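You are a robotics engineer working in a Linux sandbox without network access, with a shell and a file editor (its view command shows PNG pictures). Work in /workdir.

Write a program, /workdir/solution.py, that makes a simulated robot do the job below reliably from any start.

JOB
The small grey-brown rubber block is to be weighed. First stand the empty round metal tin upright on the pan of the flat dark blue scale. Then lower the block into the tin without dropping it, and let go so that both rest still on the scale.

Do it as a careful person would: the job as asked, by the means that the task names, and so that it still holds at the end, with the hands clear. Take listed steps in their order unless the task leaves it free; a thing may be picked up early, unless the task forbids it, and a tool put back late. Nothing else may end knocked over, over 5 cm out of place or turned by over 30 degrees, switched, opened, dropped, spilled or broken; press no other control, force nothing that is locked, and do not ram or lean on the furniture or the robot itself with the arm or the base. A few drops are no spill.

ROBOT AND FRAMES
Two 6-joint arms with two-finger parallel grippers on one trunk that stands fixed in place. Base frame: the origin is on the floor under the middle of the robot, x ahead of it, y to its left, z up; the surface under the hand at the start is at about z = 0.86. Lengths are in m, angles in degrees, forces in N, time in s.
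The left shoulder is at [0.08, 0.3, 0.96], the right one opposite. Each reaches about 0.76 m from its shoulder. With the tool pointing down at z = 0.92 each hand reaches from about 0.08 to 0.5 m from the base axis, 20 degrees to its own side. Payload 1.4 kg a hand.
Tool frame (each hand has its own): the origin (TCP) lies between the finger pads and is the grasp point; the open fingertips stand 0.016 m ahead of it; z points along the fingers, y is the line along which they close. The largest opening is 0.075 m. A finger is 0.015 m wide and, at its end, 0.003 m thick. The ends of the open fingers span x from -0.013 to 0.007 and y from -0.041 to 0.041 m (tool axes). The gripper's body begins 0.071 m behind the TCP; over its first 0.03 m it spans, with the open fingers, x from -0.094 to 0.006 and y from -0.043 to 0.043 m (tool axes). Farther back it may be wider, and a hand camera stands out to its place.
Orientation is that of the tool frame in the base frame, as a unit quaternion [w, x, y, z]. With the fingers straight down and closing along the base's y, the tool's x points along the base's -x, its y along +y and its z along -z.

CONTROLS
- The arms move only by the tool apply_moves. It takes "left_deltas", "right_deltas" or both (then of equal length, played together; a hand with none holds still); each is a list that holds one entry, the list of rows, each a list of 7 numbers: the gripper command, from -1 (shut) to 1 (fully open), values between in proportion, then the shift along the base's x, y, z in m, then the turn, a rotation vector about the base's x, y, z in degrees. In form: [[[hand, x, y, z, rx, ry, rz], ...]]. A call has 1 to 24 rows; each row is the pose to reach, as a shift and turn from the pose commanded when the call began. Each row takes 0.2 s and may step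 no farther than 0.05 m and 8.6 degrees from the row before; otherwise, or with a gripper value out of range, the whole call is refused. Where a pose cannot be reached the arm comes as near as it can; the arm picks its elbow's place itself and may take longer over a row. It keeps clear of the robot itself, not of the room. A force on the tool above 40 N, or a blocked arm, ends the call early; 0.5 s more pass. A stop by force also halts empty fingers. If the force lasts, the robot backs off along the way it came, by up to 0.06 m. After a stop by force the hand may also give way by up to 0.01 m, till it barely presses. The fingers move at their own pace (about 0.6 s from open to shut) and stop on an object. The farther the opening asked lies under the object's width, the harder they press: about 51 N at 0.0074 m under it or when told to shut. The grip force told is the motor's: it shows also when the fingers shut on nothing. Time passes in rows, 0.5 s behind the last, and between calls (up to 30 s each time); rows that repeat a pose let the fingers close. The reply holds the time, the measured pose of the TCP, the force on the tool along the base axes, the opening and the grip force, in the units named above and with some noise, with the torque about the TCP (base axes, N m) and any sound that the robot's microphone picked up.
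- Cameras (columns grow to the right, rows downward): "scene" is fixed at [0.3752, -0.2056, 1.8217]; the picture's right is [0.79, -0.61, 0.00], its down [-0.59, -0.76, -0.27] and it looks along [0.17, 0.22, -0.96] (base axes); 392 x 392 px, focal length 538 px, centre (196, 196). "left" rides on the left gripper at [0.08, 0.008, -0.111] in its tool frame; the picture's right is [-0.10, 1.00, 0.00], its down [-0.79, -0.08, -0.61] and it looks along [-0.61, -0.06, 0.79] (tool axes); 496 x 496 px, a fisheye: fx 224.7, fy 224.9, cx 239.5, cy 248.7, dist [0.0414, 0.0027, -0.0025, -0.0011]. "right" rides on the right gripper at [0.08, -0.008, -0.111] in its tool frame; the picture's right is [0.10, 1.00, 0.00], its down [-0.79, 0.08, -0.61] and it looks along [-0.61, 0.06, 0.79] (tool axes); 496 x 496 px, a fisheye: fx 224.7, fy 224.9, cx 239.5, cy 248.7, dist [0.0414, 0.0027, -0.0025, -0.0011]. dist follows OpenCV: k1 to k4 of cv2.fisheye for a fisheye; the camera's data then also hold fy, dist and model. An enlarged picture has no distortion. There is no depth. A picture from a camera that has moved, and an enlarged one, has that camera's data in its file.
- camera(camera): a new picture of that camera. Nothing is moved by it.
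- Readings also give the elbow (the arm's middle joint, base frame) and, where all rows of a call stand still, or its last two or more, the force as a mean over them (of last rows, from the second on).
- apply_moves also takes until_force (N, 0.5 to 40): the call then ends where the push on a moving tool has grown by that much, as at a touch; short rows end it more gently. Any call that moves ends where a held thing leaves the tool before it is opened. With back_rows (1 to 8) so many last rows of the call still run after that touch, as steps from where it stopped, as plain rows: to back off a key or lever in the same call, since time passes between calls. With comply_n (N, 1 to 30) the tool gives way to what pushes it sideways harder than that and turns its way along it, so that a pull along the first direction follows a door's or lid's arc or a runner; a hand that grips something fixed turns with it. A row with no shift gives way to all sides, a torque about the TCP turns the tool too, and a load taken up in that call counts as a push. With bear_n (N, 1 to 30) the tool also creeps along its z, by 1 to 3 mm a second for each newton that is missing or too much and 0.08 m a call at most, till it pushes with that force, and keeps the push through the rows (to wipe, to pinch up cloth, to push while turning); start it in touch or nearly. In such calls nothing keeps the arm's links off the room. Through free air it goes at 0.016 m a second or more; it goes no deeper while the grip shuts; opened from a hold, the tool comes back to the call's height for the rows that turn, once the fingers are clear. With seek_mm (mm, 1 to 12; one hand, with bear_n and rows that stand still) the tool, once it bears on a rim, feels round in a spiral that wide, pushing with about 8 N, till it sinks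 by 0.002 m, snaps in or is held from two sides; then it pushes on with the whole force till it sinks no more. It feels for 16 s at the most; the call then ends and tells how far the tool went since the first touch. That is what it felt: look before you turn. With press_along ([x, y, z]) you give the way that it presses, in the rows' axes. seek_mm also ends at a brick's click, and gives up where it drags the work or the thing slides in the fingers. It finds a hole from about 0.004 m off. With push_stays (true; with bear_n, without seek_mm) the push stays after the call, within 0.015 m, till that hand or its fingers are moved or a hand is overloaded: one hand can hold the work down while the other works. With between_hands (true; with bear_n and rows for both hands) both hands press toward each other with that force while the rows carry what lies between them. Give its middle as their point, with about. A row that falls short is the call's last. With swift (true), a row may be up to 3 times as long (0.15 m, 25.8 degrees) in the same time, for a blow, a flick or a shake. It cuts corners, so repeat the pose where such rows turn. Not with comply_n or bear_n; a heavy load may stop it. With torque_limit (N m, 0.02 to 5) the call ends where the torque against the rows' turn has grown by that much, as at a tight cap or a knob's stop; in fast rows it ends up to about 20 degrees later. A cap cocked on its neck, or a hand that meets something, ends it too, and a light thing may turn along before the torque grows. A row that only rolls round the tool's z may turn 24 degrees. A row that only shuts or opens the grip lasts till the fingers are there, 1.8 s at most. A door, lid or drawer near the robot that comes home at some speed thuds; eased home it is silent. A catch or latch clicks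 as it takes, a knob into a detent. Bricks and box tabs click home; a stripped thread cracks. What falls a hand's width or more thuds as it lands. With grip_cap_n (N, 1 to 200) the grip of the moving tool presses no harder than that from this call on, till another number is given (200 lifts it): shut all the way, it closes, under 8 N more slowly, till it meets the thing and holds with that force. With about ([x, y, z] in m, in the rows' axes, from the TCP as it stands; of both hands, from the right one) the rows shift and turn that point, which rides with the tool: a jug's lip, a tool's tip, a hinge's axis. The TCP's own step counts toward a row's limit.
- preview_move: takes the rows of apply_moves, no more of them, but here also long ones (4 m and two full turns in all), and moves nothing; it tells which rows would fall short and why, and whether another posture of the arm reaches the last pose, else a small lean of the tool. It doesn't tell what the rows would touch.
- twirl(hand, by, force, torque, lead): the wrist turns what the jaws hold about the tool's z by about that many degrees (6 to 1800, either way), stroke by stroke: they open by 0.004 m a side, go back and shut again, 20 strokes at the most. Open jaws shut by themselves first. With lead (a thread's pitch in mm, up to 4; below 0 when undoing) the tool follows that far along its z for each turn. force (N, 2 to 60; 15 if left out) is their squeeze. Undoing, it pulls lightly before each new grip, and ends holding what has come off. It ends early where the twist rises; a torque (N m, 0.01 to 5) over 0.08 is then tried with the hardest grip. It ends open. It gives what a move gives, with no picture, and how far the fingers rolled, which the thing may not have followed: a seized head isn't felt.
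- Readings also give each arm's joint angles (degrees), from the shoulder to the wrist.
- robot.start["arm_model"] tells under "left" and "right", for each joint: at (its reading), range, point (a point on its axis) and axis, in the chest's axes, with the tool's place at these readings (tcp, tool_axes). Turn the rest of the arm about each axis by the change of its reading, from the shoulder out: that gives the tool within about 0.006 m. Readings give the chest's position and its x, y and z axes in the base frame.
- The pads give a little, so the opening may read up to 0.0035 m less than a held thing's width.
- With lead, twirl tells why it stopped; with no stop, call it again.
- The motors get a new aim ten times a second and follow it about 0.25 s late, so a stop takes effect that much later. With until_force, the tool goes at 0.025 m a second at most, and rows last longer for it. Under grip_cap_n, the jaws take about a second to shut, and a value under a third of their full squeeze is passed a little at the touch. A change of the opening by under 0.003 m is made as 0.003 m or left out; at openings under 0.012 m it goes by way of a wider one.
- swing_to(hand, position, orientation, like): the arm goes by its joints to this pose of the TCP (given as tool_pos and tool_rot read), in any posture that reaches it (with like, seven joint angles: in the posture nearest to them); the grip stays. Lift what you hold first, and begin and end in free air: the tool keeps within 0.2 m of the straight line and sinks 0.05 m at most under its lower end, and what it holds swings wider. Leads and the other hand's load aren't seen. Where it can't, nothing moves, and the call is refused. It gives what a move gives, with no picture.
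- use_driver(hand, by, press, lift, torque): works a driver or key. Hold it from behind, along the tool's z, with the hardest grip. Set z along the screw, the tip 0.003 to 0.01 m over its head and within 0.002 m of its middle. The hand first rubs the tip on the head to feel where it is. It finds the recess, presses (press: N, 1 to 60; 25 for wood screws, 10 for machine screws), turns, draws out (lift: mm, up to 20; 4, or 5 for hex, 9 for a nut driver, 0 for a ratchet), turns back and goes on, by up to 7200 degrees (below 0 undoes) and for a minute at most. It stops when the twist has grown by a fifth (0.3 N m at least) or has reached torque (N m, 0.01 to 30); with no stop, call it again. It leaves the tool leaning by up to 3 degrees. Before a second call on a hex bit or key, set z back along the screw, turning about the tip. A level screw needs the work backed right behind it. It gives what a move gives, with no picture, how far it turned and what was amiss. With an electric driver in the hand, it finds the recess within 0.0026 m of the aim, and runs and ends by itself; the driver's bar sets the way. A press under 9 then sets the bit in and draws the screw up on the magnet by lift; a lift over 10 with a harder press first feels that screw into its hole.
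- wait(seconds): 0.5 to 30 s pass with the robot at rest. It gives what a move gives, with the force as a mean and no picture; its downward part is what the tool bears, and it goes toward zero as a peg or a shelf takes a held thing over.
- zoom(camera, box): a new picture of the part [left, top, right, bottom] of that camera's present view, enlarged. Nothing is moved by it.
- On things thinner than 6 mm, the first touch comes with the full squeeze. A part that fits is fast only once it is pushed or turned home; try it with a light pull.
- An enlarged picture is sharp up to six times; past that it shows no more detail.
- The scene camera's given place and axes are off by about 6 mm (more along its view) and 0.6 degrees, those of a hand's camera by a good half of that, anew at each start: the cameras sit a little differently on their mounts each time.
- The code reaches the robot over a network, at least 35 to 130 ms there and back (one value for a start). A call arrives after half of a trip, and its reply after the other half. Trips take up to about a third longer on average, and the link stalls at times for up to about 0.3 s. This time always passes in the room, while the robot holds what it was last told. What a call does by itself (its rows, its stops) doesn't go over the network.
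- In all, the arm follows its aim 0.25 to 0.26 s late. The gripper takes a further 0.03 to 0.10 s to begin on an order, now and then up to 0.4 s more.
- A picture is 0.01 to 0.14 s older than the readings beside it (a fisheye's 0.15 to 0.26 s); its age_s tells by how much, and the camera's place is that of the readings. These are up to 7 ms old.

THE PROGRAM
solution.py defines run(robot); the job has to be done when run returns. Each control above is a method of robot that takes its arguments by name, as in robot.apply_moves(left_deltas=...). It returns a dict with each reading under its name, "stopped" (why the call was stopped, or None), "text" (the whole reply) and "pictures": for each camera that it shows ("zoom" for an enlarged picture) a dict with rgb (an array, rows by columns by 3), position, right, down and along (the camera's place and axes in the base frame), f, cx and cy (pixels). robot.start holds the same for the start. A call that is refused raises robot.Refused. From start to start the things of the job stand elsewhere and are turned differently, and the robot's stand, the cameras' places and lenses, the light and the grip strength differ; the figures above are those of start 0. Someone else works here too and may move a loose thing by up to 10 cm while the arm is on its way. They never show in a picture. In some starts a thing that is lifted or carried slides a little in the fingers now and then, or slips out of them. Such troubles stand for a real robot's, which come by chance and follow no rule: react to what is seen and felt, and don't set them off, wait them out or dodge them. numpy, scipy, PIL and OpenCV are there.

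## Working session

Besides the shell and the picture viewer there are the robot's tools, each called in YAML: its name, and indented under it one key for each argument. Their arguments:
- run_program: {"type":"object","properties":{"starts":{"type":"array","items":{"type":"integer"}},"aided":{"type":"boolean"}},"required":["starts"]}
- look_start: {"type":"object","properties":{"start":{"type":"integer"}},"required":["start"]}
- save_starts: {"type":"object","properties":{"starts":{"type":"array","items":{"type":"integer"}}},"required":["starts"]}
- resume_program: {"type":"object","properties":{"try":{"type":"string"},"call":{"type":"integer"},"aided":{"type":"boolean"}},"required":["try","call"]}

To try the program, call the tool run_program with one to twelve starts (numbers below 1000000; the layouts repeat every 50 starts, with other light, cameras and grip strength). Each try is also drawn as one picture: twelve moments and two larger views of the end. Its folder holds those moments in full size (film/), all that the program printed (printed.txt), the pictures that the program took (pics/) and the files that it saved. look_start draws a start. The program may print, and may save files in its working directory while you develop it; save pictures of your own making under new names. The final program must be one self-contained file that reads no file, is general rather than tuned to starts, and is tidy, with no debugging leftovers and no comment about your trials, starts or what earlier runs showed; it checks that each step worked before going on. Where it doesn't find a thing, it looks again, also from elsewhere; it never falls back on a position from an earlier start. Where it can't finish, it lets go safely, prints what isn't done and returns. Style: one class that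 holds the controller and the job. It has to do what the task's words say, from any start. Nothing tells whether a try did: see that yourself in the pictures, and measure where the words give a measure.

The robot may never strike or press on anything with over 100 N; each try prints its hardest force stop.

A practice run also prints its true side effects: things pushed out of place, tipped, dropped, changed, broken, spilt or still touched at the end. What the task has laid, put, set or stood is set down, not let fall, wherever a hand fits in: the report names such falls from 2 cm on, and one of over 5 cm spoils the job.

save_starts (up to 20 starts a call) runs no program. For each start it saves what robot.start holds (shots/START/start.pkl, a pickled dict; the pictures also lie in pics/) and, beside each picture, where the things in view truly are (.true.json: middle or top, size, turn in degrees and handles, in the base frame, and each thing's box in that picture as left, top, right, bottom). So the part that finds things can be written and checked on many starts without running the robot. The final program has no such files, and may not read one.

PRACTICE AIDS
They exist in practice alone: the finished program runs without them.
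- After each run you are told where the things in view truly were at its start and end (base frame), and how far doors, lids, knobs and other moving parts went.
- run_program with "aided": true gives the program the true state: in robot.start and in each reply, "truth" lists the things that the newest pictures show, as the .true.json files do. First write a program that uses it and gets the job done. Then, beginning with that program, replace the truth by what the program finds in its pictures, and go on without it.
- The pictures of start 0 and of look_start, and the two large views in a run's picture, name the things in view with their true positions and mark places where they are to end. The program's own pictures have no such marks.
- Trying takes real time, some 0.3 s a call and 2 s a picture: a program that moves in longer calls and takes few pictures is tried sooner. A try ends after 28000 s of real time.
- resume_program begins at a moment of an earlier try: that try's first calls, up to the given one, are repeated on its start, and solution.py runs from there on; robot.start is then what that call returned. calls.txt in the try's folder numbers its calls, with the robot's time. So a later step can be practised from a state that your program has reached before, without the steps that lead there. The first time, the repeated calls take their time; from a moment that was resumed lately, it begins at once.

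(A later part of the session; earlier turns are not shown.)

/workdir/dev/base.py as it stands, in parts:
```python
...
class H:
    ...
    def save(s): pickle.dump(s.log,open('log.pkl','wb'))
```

View /workdir/setbacks022.png

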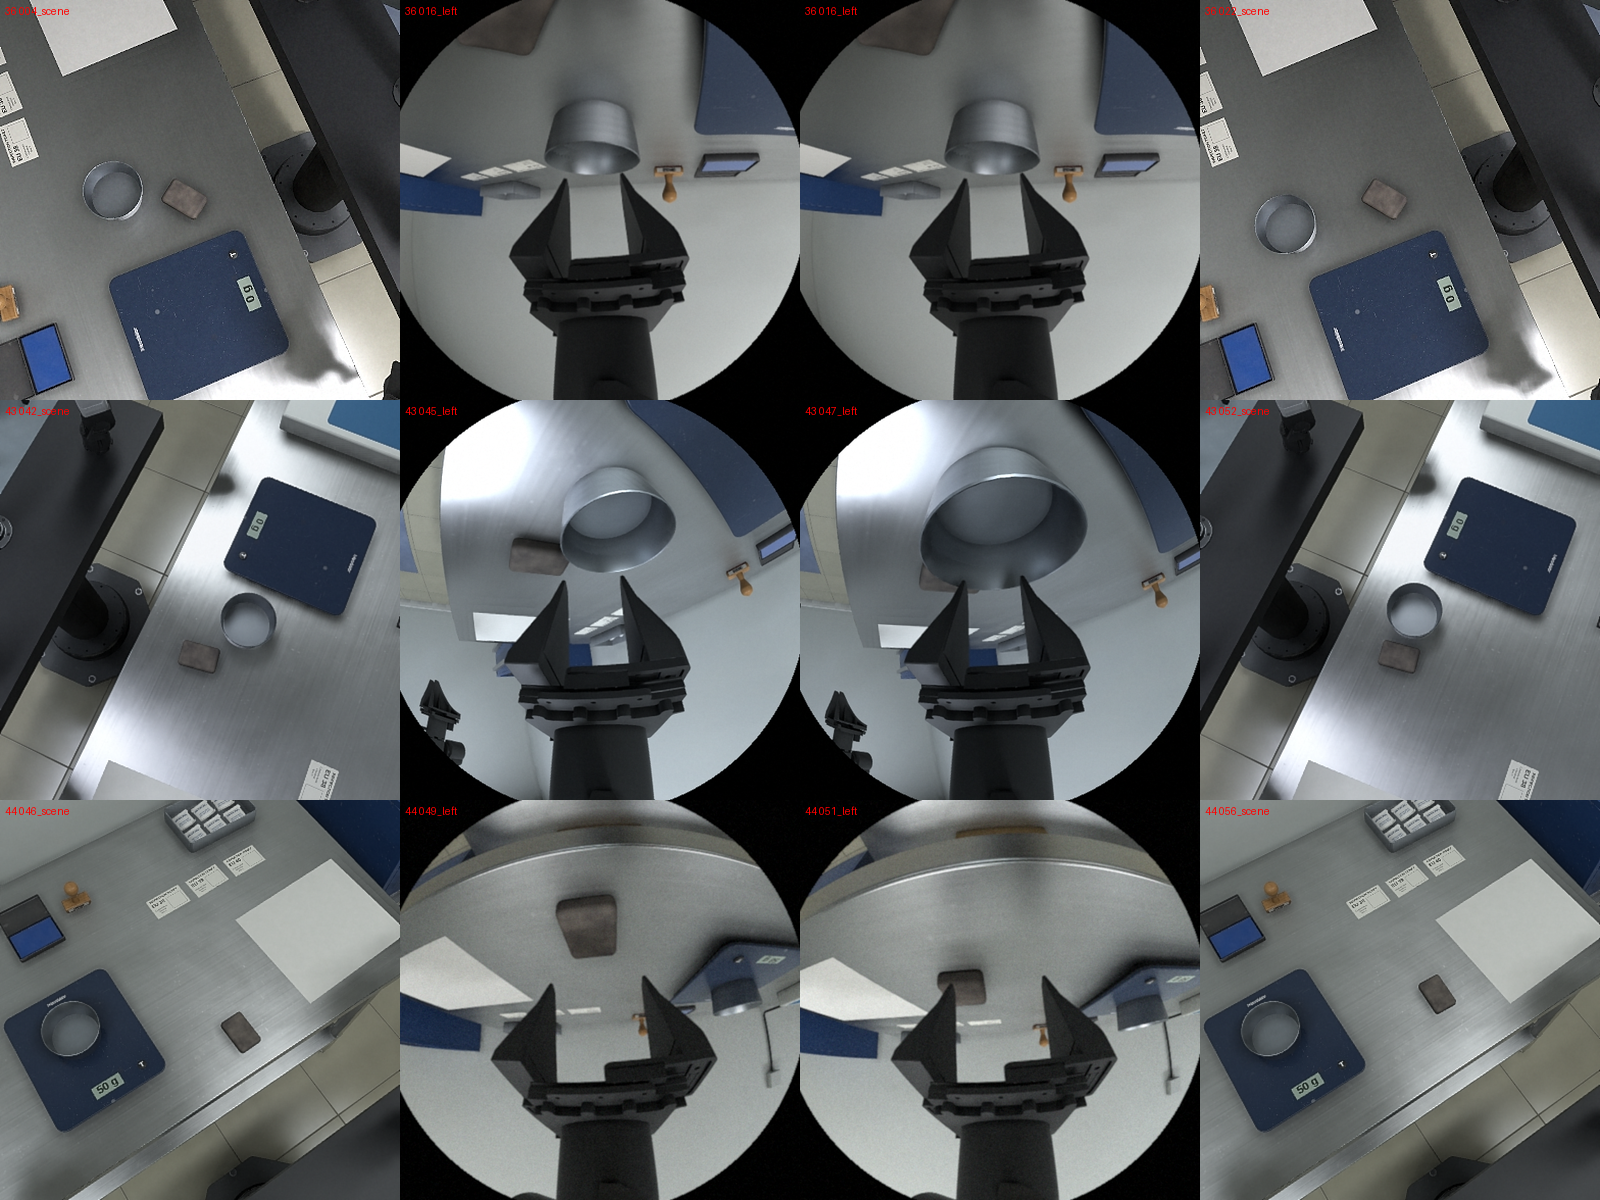

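run_program:
  starts: [10100,20204,30308,40412,50516,60620,70724,80828,90932,101036,111140,121247]

```text
start 10100: the program ran to its end; ended at 122 s after 72 calls; force stops 0; side effects: none; picture: runs/024_start10100/film.png
truly, at the start (base frame, m): tack tin middle [0.647, -0.147, 0.885], turned -3.0 degrees; bench scale pan top [0.598, 0.081, 0.882], turned -90.0 degrees; crepe rubber block middle [0.506, -0.107, 0.871], turned 101.0 degrees; tissue sheet middle [0.54, -0.51, 0.86], its own corners [[0.678, -0.653, 0.86], [0.662, -0.353, 0.86], [0.402, -0.367, 0.86], [0.418, -0.667, 0.86]], 100% lying open; bench scale middle [0.58, 0.081, 0.871], turned -90.0 degrees; bench scale tare button middle [0.479, 0.003, 0.883], slid to -0.0 (shut 0.0, open 0.002); inspection ticket middle [0.79, -0.25, 0.86], turned -89.0 degrees; inspection ticket middle [0.79, -0.36, 0.86], turned -87.0 degrees; inspection ticket middle [0.79, -0.47, 0.86], turned -89.0 degrees
truly, at the end (base frame, m): tack tin middle [0.59, 0.083, 0.907], turned -4.0 degrees; bench scale pan top [0.598, 0.081, 0.882], turned -90.0 degrees; crepe rubber block middle [0.59, 0.083, 0.897], turned 154.0 degrees; tissue sheet middle [0.54, -0.51, 0.86], its own corners [[0.678, -0.653, 0.86], [0.662, -0.353, 0.86], [0.402, -0.367, 0.86], [0.418, -0.667, 0.86]], 100% lying open
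truly, parts that move: bench scale tare button slides from 0 (shut) to 2 (open) mm: -0 at the start, -0 to -0 on the way, -0 at the end; detector switch turns from 0 (shut) to 90 (open) degrees: 0 at the start, 0 to 0 on the way, 0 at the end
Setback: the block is not where it was
The tin stands on the pan, with the block in it.

start 20204: the program ran to its end; ended at 98 s after 64 calls; force stops 0; side effects: none; picture: runs/024_start20204/film.png
truly, at the start (base frame, m): tack tin middle [0.603, -0.209, 0.885], turned 13.0 degrees; bench scale pan top [0.548, -0.008, 0.882], turned -90.0 degrees; crepe rubber block middle [0.388, -0.221, 0.871], turned 136.0 degrees; bench scale tare button middle [0.429, -0.086, 0.883], slid to -0.0 (shut 0.0, open 0.002); tissue sheet middle [0.49, -0.46, 0.86], its own corners [[0.628, -0.603, 0.86], [0.612, -0.303, 0.86], [0.352, -0.317, 0.86], [0.368, -0.617, 0.86]], 100% lying open; bench scale middle [0.53, -0.008, 0.871], turned -90.0 degrees; inspection ticket middle [0.74, -0.31, 0.86], turned -87.0 degrees; inspection ticket middle [0.74, -0.2, 0.86], turned -89.0 degrees
truly, at the end (base frame, m): tack tin middle [0.535, -0.016, 0.907], turned 27.0 degrees; bench scale pan top [0.548, -0.008, 0.882], turned -90.0 degrees; crepe rubber block middle [0.534, -0.016, 0.897], turned -150.0 degrees; tissue sheet middle [0.49, -0.46, 0.86], its own corners [[0.628, -0.603, 0.86], [0.612, -0.303, 0.86], [0.352, -0.317, 0.86], [0.368, -0.617, 0.86]], 100% lying open; bench scale tare button middle [0.429, -0.086, 0.883], slid to -0.0 (shut 0.0, open 0.002)
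truly, parts that move: bench scale tare button slides from 0 (shut) to 2 (open) mm: -0 at the start, -0 to -0 on the way, -0 at the end; detector switch turns from 0 (shut) to 90 (open) degrees: 0 at the start, 0 to 0 on the way, 0 at the end
The tin stands on the pan, with the block in it.

start 30308: the program ran to its end; ended at 131 s after 79 calls; force stops 0; side effects: none; picture: runs/024_start30308/film.png
truly, at the start (base frame, m): tack tin middle [0.625, -0.019, 0.885], turned 26.0 degrees; bench scale pan top [0.598, 0.262, 0.882], turned -90.0 degrees; crepe rubber block middle [0.464, -0.006, 0.871], turned 67.0 degrees; bench scale tare button middle [0.479, 0.184, 0.883], slid to -0.0 (shut 0.0, open 0.002); bench scale middle [0.58, 0.262, 0.871], turned -90.0 degrees; tissue sheet middle [0.54, -0.46, 0.86], its own corners [[0.678, -0.603, 0.86], [0.662, -0.303, 0.86], [0.402, -0.317, 0.86], [0.418, -0.617, 0.86]], 100% lying open; inspection ticket middle [0.79, -0.31, 0.86], turned -87.0 degrees; inspection ticket middle [0.79, -0.2, 0.86], turned -89.0 degrees; inspection ticket middle [0.79, -0.42, 0.86], turned -89.0 degrees
truly, at the end (base frame, m): tack tin middle [0.594, 0.262, 0.907], turned 37.0 degrees; bench scale pan top [0.598, 0.262, 0.882], turned -90.0 degrees; crepe rubber block middle [0.594, 0.263, 0.897], turned 175.0 degrees; tissue sheet middle [0.54, -0.46, 0.86], its own corners [[0.678, -0.603, 0.86], [0.662, -0.303, 0.86], [0.402, -0.317, 0.86], [0.418, -0.617, 0.86]], 100% lying open; bench scale tare button middle [0.479, 0.184, 0.883], slid to -0.0 (shut 0.0, open 0.002); bench scale middle [0.58, 0.262, 0.871], turned -90.0 degrees
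truly, parts that move: bench scale tare button slides from 0 (shut) to 2 (open) mm: -0 at the start, -0 to -0 on the way, -0 at the end
Setback: the block is not where it was
The tin stands on the pan, with the block in it.

start 40412: the program ran to its end; ended at 129 s after 75 calls; force stops 0; side effects: none; picture: runs/024_start40412/film.png
truly, at the start (base frame, m): tack tin middle [0.662, -0.019, 0.885], turned -172.0 degrees; bench scale pan top [0.548, 0.263, 0.882], turned -90.0 degrees; crepe rubber block middle [0.386, 0.031, 0.871], turned -111.0 degrees; bench scale tare button middle [0.429, 0.185, 0.883], slid to -0.0 (shut 0.0, open 0.002); tissue sheet middle [0.49, -0.46, 0.86], its own corners [[0.628, -0.603, 0.86], [0.612, -0.303, 0.86], [0.352, -0.317, 0.86], [0.368, -0.617, 0.86]], 100% lying open; bench scale middle [0.53, 0.263, 0.871], turned -90.0 degrees; inspection ticket middle [0.74, -0.31, 0.86], turned -87.0 degrees; inspection ticket middle [0.74, -0.2, 0.86], turned -89.0 degrees; inspection ticket middle [0.74, -0.42, 0.86], turned -89.0 degrees
truly, at the end (base frame, m): tack tin middle [0.553, 0.263, 0.907], turned -169.0 degrees; bench scale pan top [0.548, 0.263, 0.882], turned -90.0 degrees; crepe rubber block middle [0.553, 0.263, 0.897], turned -5.0 degrees; tissue sheet middle [0.49, -0.46, 0.86], its own corners [[0.628, -0.603, 0.86], [0.612, -0.303, 0.86], [0.352, -0.317, 0.86], [0.368, -0.617, 0.86]], 100% lying open; bench scale tare button middle [0.429, 0.185, 0.883], slid to -0.0 (shut 0.0, open 0.002); bench scale middle [0.53, 0.263, 0.871], turned -90.0 degrees
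truly, parts that move: bench scale tare button slides from 0 (shut) to 2 (open) mm: -0 at the start, -0 to -0 on the way, -0 at the end
Setback: the block is not where it was
The tin stands on the pan, with the block in it.

start 50516: the program ran to its end; ended at 130 s after 82 calls; force stops 0; side effects: none; picture: runs/024_start50516/film.png
truly, at the start (base frame, m): tack tin middle [0.622, -0.081, 0.885], turned -120.0 degrees; bench scale pan top [0.548, 0.129, 0.882], turned -90.0 degrees; crepe rubber block middle [0.473, -0.044, 0.871], turned -175.0 degrees; bench scale tare button middle [0.429, 0.051, 0.883], slid to -0.0 (shut 0.0, open 0.002); bench scale middle [0.53, 0.129, 0.871], turned -90.0 degrees; tissue sheet middle [0.49, -0.61, 0.86], its own corners [[0.628, -0.753, 0.86], [0.612, -0.453, 0.86], [0.352, -0.467, 0.86], [0.368, -0.767, 0.86]], 100% lying open; inspection ticket middle [0.74, -0.35, 0.86], turned -89.0 degrees; inspection ticket middle [0.74, -0.46, 0.86], turned -87.0 degrees; inspection ticket middle [0.74, -0.57, 0.86], turned -89.0 degrees
truly, at the end (base frame, m): tack tin middle [0.541, 0.132, 0.907], turned -104.0 degrees; bench scale pan top [0.548, 0.129, 0.882], turned -90.0 degrees; crepe rubber block middle [0.541, 0.132, 0.897], turned 159.0 degrees; tissue sheet middle [0.49, -0.61, 0.86], its own corners [[0.628, -0.753, 0.86], [0.612, -0.453, 0.86], [0.352, -0.467, 0.86], [0.368, -0.767, 0.86]], 100% lying open
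truly, parts that move: bench scale tare button slides from 0 (shut) to 2 (open) mm: -0 at the start, -0 to -0 on the way, -0 at the end; detector switch turns from 0 (shut) to 90 (open) degrees: 0 at the start, 0 to 0 on the way, 0 at the end
Setback: the block is not where it was
The tin stands on the pan, with the block in it.

start 60620: the program ran to its end; ended at 89 s after 60 calls; force stops 0; side effects: none; picture: runs/024_start60620/film.png
truly, at the start (base frame, m): tack tin middle [0.515, -0.269, 0.885], turned 89.0 degrees; bench scale pan top [0.598, -0.04, 0.882], turned -90.0 degrees; crepe rubber block middle [0.396, -0.258, 0.871], turned -154.0 degrees; bench scale tare button middle [0.479, -0.118, 0.883], slid to -0.0 (shut 0.0, open 0.002); tissue sheet middle [0.54, -0.51, 0.86], its own corners [[0.678, -0.653, 0.86], [0.662, -0.353, 0.86], [0.402, -0.367, 0.86], [0.418, -0.667, 0.86]], 100% lying open; bench scale middle [0.58, -0.04, 0.871], turned -90.0 degrees
truly, at the end (base frame, m): tack tin middle [0.577, -0.049, 0.907], turned 108.0 degrees; bench scale pan top [0.598, -0.04, 0.882], turned -90.0 degrees; crepe rubber block middle [0.577, -0.049, 0.897], turned -155.0 degrees; tissue sheet middle [0.54, -0.51, 0.86], its own corners [[0.678, -0.653, 0.86], [0.662, -0.353, 0.86], [0.402, -0.367, 0.86], [0.418, -0.667, 0.86]], 100% lying open; bench scale tare button middle [0.479, -0.118, 0.883], slid to -0.0 (shut 0.0, open 0.002)
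truly, parts that move: bench scale tare button slides from 0 (shut) to 2 (open) mm: -0 at the start, -0 to -0 on the way, -0 at the end; detector switch turns from 0 (shut) to 90 (open) degrees: 0 at the start, 0 to 0 on the way, 0 at the end
The tin stands on the pan, with the block in it.

start 70724: the program ran to its end; ended at 105 s after 67 calls; force stops 0; side effects: none; picture: runs/024_start70724/film.png
truly, at the start (base frame, m): tack tin middle [0.665, -0.029, 0.885], turned -97.0 degrees; bench scale pan top [0.648, 0.311, 0.882], turned -90.0 degrees; crepe rubber block middle [0.484, 0.048, 0.871], turned 22.0 degrees; bench scale tare button middle [0.529, 0.233, 0.883], slid to -0.0 (shut 0.0, open 0.002); tissue sheet middle [0.59, -0.41, 0.86], its own corners [[0.728, -0.553, 0.86], [0.712, -0.253, 0.86], [0.452, -0.267, 0.86], [0.468, -0.567, 0.86]], 100% lying open; bench scale middle [0.63, 0.311, 0.871], turned -90.0 degrees; inspection ticket middle [0.84, -0.26, 0.86], turned -87.0 degrees; inspection ticket middle [0.84, -0.37, 0.86], turned -89.0 degrees
truly, at the end (base frame, m): tack tin middle [0.624, 0.313, 0.907], turned -97.0 degrees; bench scale pan top [0.648, 0.311, 0.882], turned -90.0 degrees; crepe rubber block middle [0.624, 0.313, 0.897], turned 0.0 degrees; tissue sheet middle [0.59, -0.41, 0.86], its own corners [[0.728, -0.553, 0.86], [0.712, -0.253, 0.86], [0.452, -0.267, 0.86], [0.468, -0.567, 0.86]], 100% lying open; bench scale tare button middle [0.529, 0.233, 0.883], slid to -0.0 (shut 0.0, open 0.002); bench scale middle [0.63, 0.311, 0.871], turned -90.0 degrees
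truly, parts that move: bench scale tare button slides from 0 (shut) to 2 (open) mm: -0 at the start, -0 to -0 on the way, -0 at the end
The tin stands on the pan, with the block in it.

start 80828: the program ran to its end; ended at 100 s after 68 calls; force stops 0; side effects: none; picture: runs/024_start80828/film.png
truly, at the start (base frame, m): tack tin middle [0.682, -0.174, 0.885], turned -173.0 degrees; bench scale pan top [0.648, 0.033, 0.882], turned -90.0 degrees; crepe rubber block middle [0.443, -0.184, 0.871], turned 16.0 degrees; tissue sheet middle [0.59, -0.41, 0.86], its own corners [[0.728, -0.553, 0.86], [0.712, -0.253, 0.86], [0.452, -0.267, 0.86], [0.468, -0.567, 0.86]], 100% lying open; bench scale tare button middle [0.529, -0.045, 0.883], slid to -0.0 (shut 0.0, open 0.002); bench scale middle [0.63, 0.033, 0.871], turned -90.0 degrees; inspection ticket middle [0.84, -0.26, 0.86], turned -87.0 degrees; inspection ticket middle [0.84, -0.37, 0.86], turned -89.0 degrees
truly, at the end (base frame, m): tack tin middle [0.618, 0.008, 0.907], turned -160.0 degrees; bench scale pan top [0.648, 0.033, 0.882], turned -90.0 degrees; crepe rubber block middle [0.619, 0.008, 0.897], turned 26.0 degrees; tissue sheet middle [0.59, -0.41, 0.86], its own corners [[0.728, -0.553, 0.86], [0.712, -0.253, 0.86], [0.452, -0.267, 0.86], [0.468, -0.567, 0.86]], 100% lying open
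truly, parts that move: bench scale tare button slides from 0 (shut) to 2 (open) mm: -0 at the start, -0 to -0 on the way, -0 at the end
The tin stands on the pan, with the block in it.

start 90932: the program ran to its end; ended at 137 s after 93 calls; force stops 0; side effects: none; picture: runs/024_start90932/film.png
truly, at the start (base frame, m): tack tin middle [0.646, -0.091, 0.885], turned -53.0 degrees; bench scale pan top [0.548, 0.14, 0.882], turned -90.0 degrees; crepe rubber block middle [0.504, -0.175, 0.871], turned 29.0 degrees; bench scale tare button middle [0.429, 0.062, 0.883], slid to -0.0 (shut 0.0, open 0.002); bench scale middle [0.53, 0.14, 0.871], turned -90.0 degrees; tissue sheet middle [0.49, -0.61, 0.86], its own corners [[0.628, -0.753, 0.86], [0.612, -0.453, 0.86], [0.352, -0.467, 0.86], [0.368, -0.767, 0.86]], 100% lying open; inspection ticket middle [0.74, -0.35, 0.86], turned -89.0 degrees; inspection ticket middle [0.74, -0.46, 0.86], turned -87.0 degrees; detector switch middle [0.433, 0.69, 0.925], turned to 0.0 degrees (shut 0.0, open 90.0); inspection ticket middle [0.74, -0.57, 0.86], turned -89.0 degrees
truly, at the end (base frame, m): tack tin middle [0.537, 0.144, 0.907], turned -18.0 degrees; bench scale pan top [0.548, 0.14, 0.882], turned -90.0 degrees; crepe rubber block middle [0.537, 0.144, 0.897], turned -20.0 degrees; tissue sheet middle [0.49, -0.61, 0.86], its own corners [[0.628, -0.753, 0.86], [0.612, -0.453, 0.86], [0.352, -0.467, 0.86], [0.368, -0.767, 0.86]], 100% lying open
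truly, parts that move: bench scale tare button slides from 0 (shut) to 2 (open) mm: -0 at the start, -0 to -0 on the way, -0 at the end; detector switch turns from 0 (shut) to 90 (open) degrees: 0 at the start, 0 to 0 on the way, 0 at the end
The tin stands on the pan, with the block in it.

start 101036: the program ran to its end; ended at 112 s after 68 calls; force stops 0; side effects: none; picture: runs/024_start101036/film.png
truly, at the start (base frame, m): tack tin middle [0.594, -0.022, 0.885], turned 97.0 degrees; bench scale pan top [0.548, 0.248, 0.882], turned -90.0 degrees; crepe rubber block middle [0.474, 0.036, 0.871], turned 127.0 degrees; bench scale tare button middle [0.429, 0.17, 0.883], slid to -0.0 (shut 0.0, open 0.002); tissue sheet middle [0.49, -0.46, 0.86], its own corners [[0.628, -0.603, 0.86], [0.612, -0.303, 0.86], [0.352, -0.317, 0.86], [0.368, -0.617, 0.86]], 100% lying open; bench scale middle [0.53, 0.248, 0.871], turned -90.0 degrees; inspection ticket middle [0.74, -0.31, 0.86], turned -87.0 degrees; inspection ticket middle [0.74, -0.2, 0.86], turned -89.0 degrees; inspection ticket middle [0.74, -0.42, 0.86], turned -89.0 degrees
truly, at the end (base frame, m): tack tin middle [0.555, 0.25, 0.907], turned 136.0 degrees; bench scale pan top [0.548, 0.248, 0.882], turned -90.0 degrees; crepe rubber block middle [0.555, 0.25, 0.897], turned 175.0 degrees; tissue sheet middle [0.49, -0.46, 0.86], its own corners [[0.628, -0.603, 0.86], [0.612, -0.303, 0.86], [0.352, -0.317, 0.86], [0.368, -0.617, 0.86]], 100% lying open; bench scale tare button middle [0.429, 0.17, 0.883], slid to -0.0 (shut 0.0, open 0.002); bench scale middle [0.53, 0.248, 0.871], turned -90.0 degrees
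truly, parts that move: bench scale tare button slides from 0 (shut) to 2 (open) mm: -0 at the start, -0 to -0 on the way, -0 at the end; detector switch turns from 0 (shut) to 90 (open) degrees: 0 at the start, 0 to 0 on the way, 0 at the end
The tin stands on the pan, with the block in it.

start 111140: the program ran to its end; ended at 108 s after 72 calls; force stops 0; side effects: none; picture: runs/024_start111140/film.png
truly, at the start (base frame, m): tack tin middle [0.675, -0.077, 0.885], turned -8.0 degrees; bench scale pan top [0.548, 0.125, 0.882], turned -90.0 degrees; crepe rubber block middle [0.433, -0.089, 0.871], turned 141.0 degrees; bench scale middle [0.53, 0.125, 0.871], turned -90.0 degrees; tissue sheet middle [0.49, -0.51, 0.86], its own corners [[0.628, -0.653, 0.86], [0.612, -0.353, 0.86], [0.352, -0.367, 0.86], [0.368, -0.667, 0.86]], 100% lying open; bench scale tare button middle [0.429, 0.047, 0.883], slid to -0.0 (shut 0.0, open 0.002); inspection ticket middle [0.74, -0.25, 0.86], turned -89.0 degrees; inspection ticket middle [0.74, -0.36, 0.86], turned -87.0 degrees; inspection ticket middle [0.74, -0.47, 0.86], turned -89.0 degrees
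truly, at the end (base frame, m): tack tin middle [0.546, 0.13, 0.907], turned 22.0 degrees; bench scale pan top [0.548, 0.125, 0.882], turned -90.0 degrees; crepe rubber block middle [0.546, 0.131, 0.897], turned 160.0 degrees; tissue sheet middle [0.49, -0.51, 0.86], its own corners [[0.628, -0.653, 0.86], [0.612, -0.353, 0.86], [0.352, -0.367, 0.86], [0.368, -0.667, 0.86]], 100% lying open
truly, parts that move: bench scale tare button slides from 0 (shut) to 2 (open) mm: -0 at the start, -0 to -0 on the way, -0 at the end; detector switch turns from 0 (shut) to 90 (open) degrees: 0 at the start, 0 to 0 on the way, 0 at the end
The tin stands on the pan, with the block in it.

start 121247: the program ran to its end; ended at 163 s after 108 calls; force stops 0; side effects: none; picture: runs/024_start121247/film.png
truly, at the start (base frame, m): tack tin middle [0.703, -0.127, 0.885], turned 18.0 degrees; bench scale pan top [0.648, 0.173, 0.882], turned -90.0 degrees; crepe rubber block middle [0.538, -0.11, 0.871], turned 13.0 degrees; bench scale tare button middle [0.529, 0.095, 0.883], slid to -0.0 (shut 0.0, open 0.002); tissue sheet middle [0.59, -0.46, 0.86], its own corners [[0.728, -0.603, 0.86], [0.712, -0.303, 0.86], [0.452, -0.317, 0.86], [0.468, -0.617, 0.86]], 100% lying open; bench scale middle [0.63, 0.173, 0.871], turned -90.0 degrees; inspection ticket middle [0.84, -0.31, 0.86], turned -87.0 degrees
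truly, at the end (base frame, m): tack tin middle [0.648, 0.175, 0.907], turned 61.0 degrees; bench scale pan top [0.648, 0.173, 0.882], turned -90.0 degrees; crepe rubber block middle [0.648, 0.175, 0.897], turned -14.0 degrees; tissue sheet middle [0.59, -0.46, 0.86], its own corners [[0.728, -0.603, 0.86], [0.712, -0.303, 0.86], [0.452, -0.317, 0.86], [0.468, -0.617, 0.86]], 100% lying open
truly, parts that move: bench scale tare button slides from 0 (shut) to 2 (open) mm: -0 at the start, -0 to -0 on the way, -0 at the end; detector switch turns from 0 (shut) to 90 (open) degrees: 0 at the start, 0 to 0 on the way, 0 at the end
The tin stands on the pan, with the block in it.
```

run_program:
  starts: [300001,310002,320005,330006,340010,350011,360014,370018,380019,390022,400026,410033]

```text
start 300001: the program ran to its end; ended at 111 s after 73 calls; force stops 0; side effects: none; picture: runs/025_start300001/film.png
truly, at the start (base frame, m): tack tin middle [0.595, -0.143, 0.885], turned -92.0 degrees; bench scale pan top [0.532, 0.15, 0.882], turned -90.0 degrees; crepe rubber block middle [0.434, -0.03, 0.871], turned -158.0 degrees; tissue sheet middle [0.59, -0.41, 0.86], its own corners [[0.728, -0.553, 0.86], [0.712, -0.253, 0.86], [0.452, -0.267, 0.86], [0.468, -0.567, 0.86]], 100% lying open; bench scale tare button middle [0.413, 0.072, 0.883], slid to -0.0 (shut 0.0, open 0.002); bench scale middle [0.514, 0.15, 0.871], turned -90.0 degrees; inspection ticket middle [0.84, -0.26, 0.86], turned -87.0 degrees
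truly, at the end (base frame, m): tack tin middle [0.525, 0.142, 0.907], turned -79.0 degrees; bench scale pan top [0.532, 0.15, 0.882], turned -90.0 degrees; crepe rubber block middle [0.525, 0.141, 0.897], turned 159.0 degrees; tissue sheet middle [0.59, -0.41, 0.86], its own corners [[0.728, -0.553, 0.86], [0.712, -0.253, 0.86], [0.452, -0.267, 0.86], [0.468, -0.567, 0.86]], 100% lying open; bench scale middle [0.514, 0.15, 0.871], turned -90.0 degrees; bench scale tare button middle [0.413, 0.072, 0.883], slid to -0.0 (shut 0.0, open 0.002)
truly, parts that move: bench scale tare button slides from 0 (shut) to 2 (open) mm: -0 at the start, -0 to -0 on the way, -0 at the end
The tin stands on the pan, with the block in it.

start 310002: the program ran to its end; ended at 100 s after 63 calls; force stops 0; side effects: none; picture: runs/025_start310002/film.png
truly, at the start (base frame, m): tack tin middle [0.64, -0.043, 0.885], turned 94.0 degrees; bench scale pan top [0.538, 0.15, 0.882], turned -90.0 degrees; crepe rubber block middle [0.376, -0.115, 0.871], turned -77.0 degrees; tissue sheet middle [0.54, -0.41, 0.86], its own corners [[0.678, -0.553, 0.86], [0.662, -0.253, 0.86], [0.402, -0.267, 0.86], [0.418, -0.567, 0.86]], 100% lying open; bench scale tare button middle [0.419, 0.072, 0.883], slid to -0.0 (shut 0.0, open 0.002); bench scale middle [0.52, 0.15, 0.871], turned -90.0 degrees; inspection ticket middle [0.79, -0.26, 0.86], turned -87.0 degrees; inspection ticket middle [0.79, -0.37, 0.86], turned -89.0 degrees; inspection ticket middle [0.79, -0.15, 0.86], turned -89.0 degrees
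truly, at the end (base frame, m): tack tin middle [0.531, 0.14, 0.907], turned 105.0 degrees; bench scale pan top [0.538, 0.15, 0.882], turned -90.0 degrees; crepe rubber block middle [0.531, 0.14, 0.897], turned -20.0 degrees; tissue sheet middle [0.54, -0.41, 0.86], its own corners [[0.678, -0.553, 0.86], [0.662, -0.253, 0.86], [0.402, -0.267, 0.86], [0.418, -0.567, 0.86]], 100% lying open; bench scale middle [0.52, 0.15, 0.871], turned -90.0 degrees; bench scale tare button middle [0.419, 0.072, 0.883], slid to -0.0 (shut 0.0, open 0.002)
truly, parts that move: bench scale tare button slides from 0 (shut) to 2 (open) mm: -0 at the start, -0 to -0 on the way, -0 at the end
The tin stands on the pan, with the block in it.

start 320005: the program ran to its end; ended at 150 s after 95 calls; force stops 0; side effects: none; picture: runs/025_start320005/film.png
truly, at the start (base frame, m): tack tin middle [0.688, -0.153, 0.885], turned -101.0 degrees; bench scale pan top [0.551, 0.1, 0.882], turned -90.0 degrees; crepe rubber block middle [0.479, -0.235, 0.871], turned -146.0 degrees; tissue sheet middle [0.54, -0.46, 0.86], its own corners [[0.678, -0.603, 0.86], [0.662, -0.303, 0.86], [0.402, -0.317, 0.86], [0.418, -0.617, 0.86]], 100% lying open; bench scale middle [0.533, 0.1, 0.871], turned -90.0 degrees; bench scale tare button middle [0.432, 0.022, 0.883], slid to -0.0 (shut 0.0, open 0.002); inspection ticket middle [0.79, -0.31, 0.86], turned -87.0 degrees; inspection ticket middle [0.79, -0.2, 0.86], turned -89.0 degrees; inspection ticket middle [0.79, -0.42, 0.86], turned -89.0 degrees
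truly, at the end (base frame, m): tack tin middle [0.554, 0.103, 0.907], turned -70.0 degrees; bench scale pan top [0.551, 0.1, 0.882], turned -90.0 degrees; crepe rubber block middle [0.554, 0.103, 0.897], turned 160.0 degrees; tissue sheet middle [0.54, -0.46, 0.86], its own corners [[0.678, -0.603, 0.86], [0.662, -0.303, 0.86], [0.402, -0.317, 0.86], [0.418, -0.617, 0.86]], 100% lying open
truly, parts that move: bench scale tare button slides from 0 (shut) to 2 (open) mm: -0 at the start, -0 to -0 on the way, -0 at the end; detector switch turns from 0 (shut) to 90 (open) degrees: 0 at the start, 0 to 0 on the way, 0 at the end
The tin stands on the pan, with the block in it.

start 330006: the program ran to its end; ended at 134 s after 87 calls; force stops 0; side effects: none; picture: runs/025_start330006/film.png
truly, at the start (base frame, m): tack tin middle [0.594, 0.002, 0.885], turned 164.0 degrees; bench scale pan top [0.548, 0.229, 0.882], turned -90.0 degrees; crepe rubber block middle [0.404, -0.091, 0.871], turned -58.0 degrees; bench scale tare button middle [0.429, 0.151, 0.883], slid to -0.0 (shut 0.0, open 0.002); tissue sheet middle [0.49, -0.51, 0.86], its own corners [[0.628, -0.653, 0.86], [0.612, -0.353, 0.86], [0.352, -0.367, 0.86], [0.368, -0.667, 0.86]], 100% lying open; bench scale middle [0.53, 0.229, 0.871], turned -90.0 degrees; inspection ticket middle [0.74, -0.25, 0.86], turned -89.0 degrees; inspection ticket middle [0.74, -0.36, 0.86], turned -87.0 degrees; inspection ticket middle [0.74, -0.47, 0.86], turned -89.0 degrees
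truly, at the end (base frame, m): tack tin middle [0.547, 0.234, 0.907], turned -175.0 degrees; bench scale pan top [0.548, 0.229, 0.882], turned -90.0 degrees; crepe rubber block middle [0.547, 0.234, 0.897], turned -7.0 degrees; tissue sheet middle [0.49, -0.51, 0.86], its own corners [[0.628, -0.653, 0.86], [0.612, -0.353, 0.86], [0.352, -0.367, 0.86], [0.368, -0.667, 0.86]], 100% lying open; bench scale middle [0.53, 0.229, 0.871], turned -90.0 degrees; bench scale tare button middle [0.429, 0.151, 0.883], slid to -0.0 (shut 0.0, open 0.002)
truly, parts that move: bench scale tare button slides from 0 (shut) to 2 (open) mm: -0 at the start, -0 to -0 on the way, -0 at the end
Setback: the block is not where it was
The tin stands on the pan, with the block in it.

start 340010: the program ran to its end; ended at 135 s after 91 calls; force stops 0; side effects: none; picture: runs/025_start340010/film.png
truly, at the start (base frame, m): tack tin middle [0.708, -0.062, 0.885], turned -96.0 degrees; bench scale pan top [0.548, 0.184, 0.882], turned -90.0 degrees; crepe rubber block middle [0.431, -0.066, 0.871], turned 31.0 degrees; tissue sheet middle [0.49, -0.46, 0.86], its own corners [[0.628, -0.603, 0.86], [0.612, -0.303, 0.86], [0.352, -0.317, 0.86], [0.368, -0.617, 0.86]], 100% lying open; bench scale tare button middle [0.429, 0.106, 0.883], slid to -0.0 (shut 0.0, open 0.002); bench scale middle [0.53, 0.184, 0.871], turned -90.0 degrees; inspection ticket middle [0.74, -0.31, 0.86], turned -87.0 degrees; inspection ticket middle [0.74, -0.2, 0.86], turned -89.0 degrees; inspection ticket middle [0.74, -0.42, 0.86], turned -89.0 degrees
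truly, at the end (base frame, m): tack tin middle [0.539, 0.175, 0.907], turned -68.0 degrees; bench scale pan top [0.548, 0.184, 0.882], turned -90.0 degrees; crepe rubber block middle [0.539, 0.175, 0.897], turned -14.0 degrees; tissue sheet middle [0.49, -0.46, 0.86], its own corners [[0.628, -0.603, 0.86], [0.612, -0.303, 0.86], [0.352, -0.317, 0.86], [0.368, -0.617, 0.86]], 100% lying open; bench scale middle [0.53, 0.184, 0.871], turned -90.0 degrees; bench scale tare button middle [0.429, 0.106, 0.883], slid to -0.0 (shut 0.0, open 0.002)
truly, parts that move: bench scale tare button slides from 0 (shut) to 2 (open) mm: -0 at the start, -0 to -0 on the way, -0 at the end; detector switch turns from 0 (shut) to 90 (open) degrees: 0 at the start, 0 to 0 on the way, 0 at the end
The tin stands on the pan, with the block in it.

start 350011: the program ran to its end; ended at 131 s after 87 calls; force stops 0; side effects: none; picture: runs/025_start350011/film.png
truly, at the start (base frame, m): tack tin middle [0.683, -0.072, 0.885], turned 140.0 degrees; bench scale pan top [0.598, 0.229, 0.882], turned -90.0 degrees; crepe rubber block middle [0.382, -0.038, 0.871], turned -88.0 degrees; bench scale tare button middle [0.479, 0.151, 0.883], slid to -0.0 (shut 0.0, open 0.002); tissue sheet middle [0.54, -0.41, 0.86], its own corners [[0.678, -0.553, 0.86], [0.662, -0.253, 0.86], [0.402, -0.267, 0.86], [0.418, -0.567, 0.86]], 100% lying open; bench scale middle [0.58, 0.229, 0.871], turned -90.0 degrees; inspection ticket middle [0.79, -0.26, 0.86], turned -87.0 degrees; inspection ticket middle [0.79, -0.37, 0.86], turned -89.0 degrees; inspection ticket middle [0.79, -0.15, 0.86], turned -89.0 degrees
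truly, at the end (base frame, m): tack tin middle [0.602, 0.235, 0.907], turned -154.0 degrees; bench scale pan top [0.598, 0.229, 0.882], turned -90.0 degrees; crepe rubber block middle [0.602, 0.235, 0.897], turned -10.0 degrees; tissue sheet middle [0.54, -0.41, 0.86], its own corners [[0.678, -0.553, 0.86], [0.662, -0.253, 0.86], [0.402, -0.267, 0.86], [0.418, -0.567, 0.86]], 100% lying open; bench scale tare button middle [0.479, 0.151, 0.883], slid to -0.0 (shut 0.0, open 0.002); bench scale middle [0.58, 0.229, 0.871], turned -90.0 degrees
truly, parts that move: bench scale tare button slides from 0 (shut) to 2 (open) mm: -0 at the start, -0 to -0 on the way, -0 at the end
The tin stands on the pan, with the block in it.

start 360014: the program ran to its end; ended at 172 s after 110 calls; force stops 0; side effects: none; picture: runs/025_start360014/film.png
truly, at the start (base frame, m): tack tin middle [0.563, -0.066, 0.885], turned -125.0 degrees; bench scale pan top [0.492, 0.15, 0.882], turned -90.0 degrees; crepe rubber block middle [0.381, -0.157, 0.871], turned 12.0 degrees; tissue sheet middle [0.54, -0.41, 0.86], its own corners [[0.678, -0.553, 0.86], [0.662, -0.253, 0.86], [0.402, -0.267, 0.86], [0.418, -0.567, 0.86]], 100% lying open; bench scale middle [0.474, 0.15, 0.871], turned -90.0 degrees; bench scale tare button middle [0.373, 0.072, 0.883], slid to -0.0 (shut 0.0, open 0.002); inspection ticket middle [0.79, -0.37, 0.86], turned -89.0 degrees; inspection ticket middle [0.79, -0.15, 0.86], turned -89.0 degrees
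truly, at the end (base frame, m): tack tin middle [0.496, 0.151, 0.907], turned -94.0 degrees; bench scale pan top [0.492, 0.15, 0.882], turned -90.0 degrees; crepe rubber block middle [0.496, 0.151, 0.897], turned -21.0 degrees; tissue sheet middle [0.54, -0.41, 0.86], its own corners [[0.678, -0.553, 0.86], [0.662, -0.253, 0.86], [0.402, -0.267, 0.86], [0.418, -0.567, 0.86]], 100% lying open; bench scale middle [0.474, 0.15, 0.871], turned -90.0 degrees
truly, parts that move: bench scale tare button slides from 0 (shut) to 2 (open) mm: -0 at the start, -0 to -0 on the way, -0 at the end
Setback: the block is not where it was
The tin stands on the pan, with the block in it.

start 370018: the program ran to its end; ended at 124 s after 75 calls; force stops 0; side effects: none; picture: runs/025_start370018/film.png
truly, at the start (base frame, m): tack tin middle [0.616, -0.211, 0.885], turned 40.0 degrees; bench scale pan top [0.598, 0.131, 0.882], turned -90.0 degrees; crepe rubber block middle [0.465, -0.146, 0.871], turned -95.0 degrees; tissue sheet middle [0.54, -0.46, 0.86], its own corners [[0.678, -0.603, 0.86], [0.662, -0.303, 0.86], [0.402, -0.317, 0.86], [0.418, -0.617, 0.86]], 100% lying open; bench scale middle [0.58, 0.131, 0.871], turned -90.0 degrees; bench scale tare button middle [0.479, 0.053, 0.883], slid to -0.0 (shut 0.0, open 0.002); inspection ticket middle [0.79, -0.31, 0.86], turned -87.0 degrees; inspection ticket middle [0.79, -0.2, 0.86], turned -89.0 degrees; inspection ticket middle [0.79, -0.42, 0.86], turned -89.0 degrees
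truly, at the end (base frame, m): tack tin middle [0.577, 0.122, 0.907], turned 50.0 degrees; bench scale pan top [0.598, 0.131, 0.882], turned -90.0 degrees; crepe rubber block middle [0.577, 0.123, 0.897], turned -20.0 degrees; tissue sheet middle [0.54, -0.46, 0.86], its own corners [[0.678, -0.603, 0.86], [0.662, -0.303, 0.86], [0.402, -0.317, 0.86], [0.418, -0.617, 0.86]], 100% lying open
truly, parts that move: bench scale tare button slides from 0 (shut) to 2 (open) mm: -0 at the start, -0 to -0 on the way, -0 at the end; detector switch turns from 0 (shut) to 90 (open) degrees: 0 at the start, 0 to 0 on the way, 0 at the end
Setback: the block is not where it was
The tin stands on the pan, with the block in it.

start 380019: the program ran to its end; ended at 96 s after 63 calls; force stops 0; side effects: none; picture: runs/025_start380019/film.png
truly, at the start (base frame, m): tack tin middle [0.449, -0.228, 0.885], turned -27.0 degrees; bench scale pan top [0.452, 0.1, 0.882], turned -90.0 degrees; crepe rubber block middle [0.391, -0.109, 0.871], turned -174.0 degrees; bench scale middle [0.434, 0.1, 0.871], turned -90.0 degrees; tissue sheet middle [0.49, -0.46, 0.86], its own corners [[0.628, -0.603, 0.86], [0.612, -0.303, 0.86], [0.352, -0.317, 0.86], [0.368, -0.617, 0.86]], 100% lying open; bench scale tare button middle [0.333, 0.022, 0.883], slid to -0.0 (shut 0.0, open 0.002); ink pad middle [0.754, 0.07, 0.868], turned -90.0 degrees; inspection ticket middle [0.74, -0.31, 0.86], turned -87.0 degrees; inspection ticket middle [0.74, -0.2, 0.86], turned -89.0 degrees
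truly, at the end (base frame, m): tack tin middle [0.434, 0.093, 0.907], turned 11.0 degrees; bench scale pan top [0.452, 0.1, 0.882], turned -90.0 degrees; crepe rubber block middle [0.433, 0.093, 0.897], turned -134.0 degrees; tissue sheet middle [0.49, -0.46, 0.86], its own corners [[0.628, -0.603, 0.86], [0.612, -0.303, 0.86], [0.352, -0.317, 0.86], [0.368, -0.617, 0.86]], 100% lying open; bench scale middle [0.434, 0.1, 0.871], turned -90.0 degrees
truly, parts that move: bench scale tare button slides from 0 (shut) to 2 (open) mm: -0 at the start, -0 to -0 on the way, -0 at the end; detector switch turns from 0 (shut) to 90 (open) degrees: 0 at the start, 0 to 0 on the way, 0 at the end
The tin stands on the pan, with the block in it.

start 390022: the program ran to its end; ended at 124 s after 80 calls; force stops 0; side effects: none; picture: runs/025_start390022/film.png
truly, at the start (base frame, m): tack tin middle [0.74, -0.212, 0.885], turned -7.0 degrees; bench scale pan top [0.648, 0.014, 0.882], turned -90.0 degrees; crepe rubber block middle [0.545, -0.255, 0.871], turned -58.0 degrees; bench scale tare button middle [0.529, -0.064, 0.883], slid to -0.0 (shut 0.0, open 0.002); tissue sheet middle [0.59, -0.51, 0.86], its own corners [[0.728, -0.653, 0.86], [0.712, -0.353, 0.86], [0.452, -0.367, 0.86], [0.468, -0.667, 0.86]], 100% lying open; bench scale middle [0.63, 0.014, 0.871], turned -90.0 degrees; inspection ticket middle [0.84, -0.25, 0.86], turned -89.0 degrees; inspection ticket middle [0.84, -0.36, 0.86], turned -87.0 degrees
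truly, at the end (base frame, m): tack tin middle [0.614, -0.007, 0.907], turned 43.0 degrees; bench scale pan top [0.648, 0.014, 0.882], turned -90.0 degrees; crepe rubber block middle [0.614, -0.007, 0.897], turned 30.0 degrees; tissue sheet middle [0.59, -0.51, 0.86], its own corners [[0.728, -0.653, 0.86], [0.712, -0.353, 0.86], [0.452, -0.367, 0.86], [0.468, -0.667, 0.86]], 100% lying open
truly, parts that move: bench scale tare button slides from 0 (shut) to 2 (open) mm: -0 at the start, -0 to -0 on the way, -0 at the end; detector switch turns from 0 (shut) to 90 (open) degrees: 0 at the start, 0 to 0 on the way, 0 at the end
Setback: the block is not where it was
The tin stands on the pan, with the block in it.

start 400026: the program ran to its end; ended at 100 s after 64 calls; force stops 0; side effects: none; picture: runs/025_start400026/film.png
truly, at the start (base frame, m): tack tin middle [0.655, -0.265, 0.885], turned -171.0 degrees; bench scale pan top [0.598, -0.05, 0.882], turned -90.0 degrees; crepe rubber block middle [0.374, -0.249, 0.871], turned -92.0 degrees; bench scale tare button middle [0.479, -0.128, 0.883], slid to -0.0 (shut 0.0, open 0.002); tissue sheet middle [0.54, -0.51, 0.86], its own corners [[0.678, -0.653, 0.86], [0.662, -0.353, 0.86], [0.402, -0.367, 0.86], [0.418, -0.667, 0.86]], 100% lying open; bench scale middle [0.58, -0.05, 0.871], turned -90.0 degrees
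truly, at the end (base frame, m): tack tin middle [0.577, -0.058, 0.907], turned -144.0 degrees; bench scale pan top [0.598, -0.05, 0.882], turned -90.0 degrees; crepe rubber block middle [0.577, -0.059, 0.897], turned -155.0 degrees; tissue sheet middle [0.54, -0.51, 0.86], its own corners [[0.678, -0.653, 0.86], [0.662, -0.353, 0.86], [0.402, -0.367, 0.86], [0.418, -0.667, 0.86]], 100% lying open; bench scale tare button middle [0.479, -0.128, 0.883], slid to -0.0 (shut 0.0, open 0.002)
truly, parts that move: bench scale tare button slides from 0 (shut) to 2 (open) mm: -0 at the start, -0 to -0 on the way, -0 at the end; detector switch turns from 0 (shut) to 90 (open) degrees: 0 at the start, 0 to 0 on the way, 0 at the end
The tin stands on the pan, with the block in it.

start 410033: the program ran to its end; ended at 100 s after 61 calls; force stops 0; side effects: none; picture: runs/025_start410033/film.png
truly, at the start (base frame, m): tack tin middle [0.556, -0.212, 0.885], turned 12.0 degrees; bench scale pan top [0.548, -0.011, 0.882], turned -90.0 degrees; crepe rubber block middle [0.332, -0.228, 0.871], turned 74.0 degrees; tissue sheet middle [0.49, -0.46, 0.86], its own corners [[0.628, -0.603, 0.86], [0.612, -0.303, 0.86], [0.352, -0.317, 0.86], [0.368, -0.617, 0.86]], 100% lying open; bench scale tare button middle [0.429, -0.089, 0.883], slid to -0.0 (shut 0.0, open 0.002); bench scale middle [0.53, -0.011, 0.871], turned -90.0 degrees; inspection ticket middle [0.74, -0.31, 0.86], turned -87.0 degrees; inspection ticket middle [0.74, -0.2, 0.86], turned -89.0 degrees; inspection ticket middle [0.74, -0.42, 0.86], turned -89.0 degrees
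truly, at the end (base frame, m): tack tin middle [0.537, -0.019, 0.907], turned 27.0 degrees; bench scale pan top [0.548, -0.011, 0.882], turned -90.0 degrees; crepe rubber block middle [0.537, -0.019, 0.897], turned 29.0 degrees; tissue sheet middle [0.49, -0.46, 0.86], its own corners [[0.628, -0.603, 0.86], [0.612, -0.303, 0.86], [0.352, -0.317, 0.86], [0.368, -0.617, 0.86]], 100% lying open; bench scale tare button middle [0.429, -0.089, 0.883], slid to -0.0 (shut 0.0, open 0.002)
truly, parts that move: bench scale tare button slides from 0 (shut) to 2 (open) mm: -0 at the start, -0 to -0 on the way, -0 at the end; detector switch turns from 0 (shut) to 90 (open) degrees: 0 at the start, 0 to 0 on the way, 0 at the end
The tin stands on the pan, with the block in it.
```

```bash
cd /workdir && md5sum solution.py old/final_candidate1.py && for d in runs/02[2-5]_start*; do cmp -s solution.py $d/solution.py || echo differs $d; done; ls -d runs/02[2-5]_start* | wc -l; cat runs/02[2-5]_start*/printed.txt | sort | uniq -c; grep -l Setback runs/02[2-5]_start*/printed.txt | wc -l
python - <<'E'
from PIL import Image, ImageDraw
import glob,re
ds=sorted(glob.glob('runs/02[45]_start*'))
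W=Image.new('RGB',(6*300,4*300))
for i,d in enumerate(ds):
    f=sorted(glob.glob(d+'/pics/*_scene.png'))[-1]
    im=Image.open(f).convert('RGB').resize((300,300),Image.LANCZOS)
    ImageDraw.Draw(im).text((5,5),d.split('start')[1],fill=(255,0,0)); W.paste(im,(300*(i%6),300*(i//6)))
W.save('ends024.png')
# views before and after each setback
rows=[]
for d in ds:
    if 'Setback' in open(d+'/printed.txt').read():
        sc=sorted(glob.glob(d+'/pics/*_scene.png'))[1:]
        rows.append((d,sc))
W=Image.new('RGB',(5*240,len(rows)*240))
for j,(d,sc) in enumerate(rows):
    for i,f in enumerate(sc[:5]):
        im=Image.open(f).convert('RGB').resize((240,240),Image.LANCZOS)
        ImageDraw.Draw(im).text((5,5),d.split('start')[1]+' '+f[-13:-10],fill=(255,0,0)); W.paste(im,(240*i,240*j))
W.save('setbacks024.png')
E
```

```text
96489bc76c4ba639fa5103aad7310c85  solution.py
96489bc76c4ba639fa5103aad7310c85  old/final_candidate1.py
39
      9 Setback: the block is not where it was
      2 Setback: the tin is not where it was
     39 The tin stands on the pan, with the block in it.
11
```

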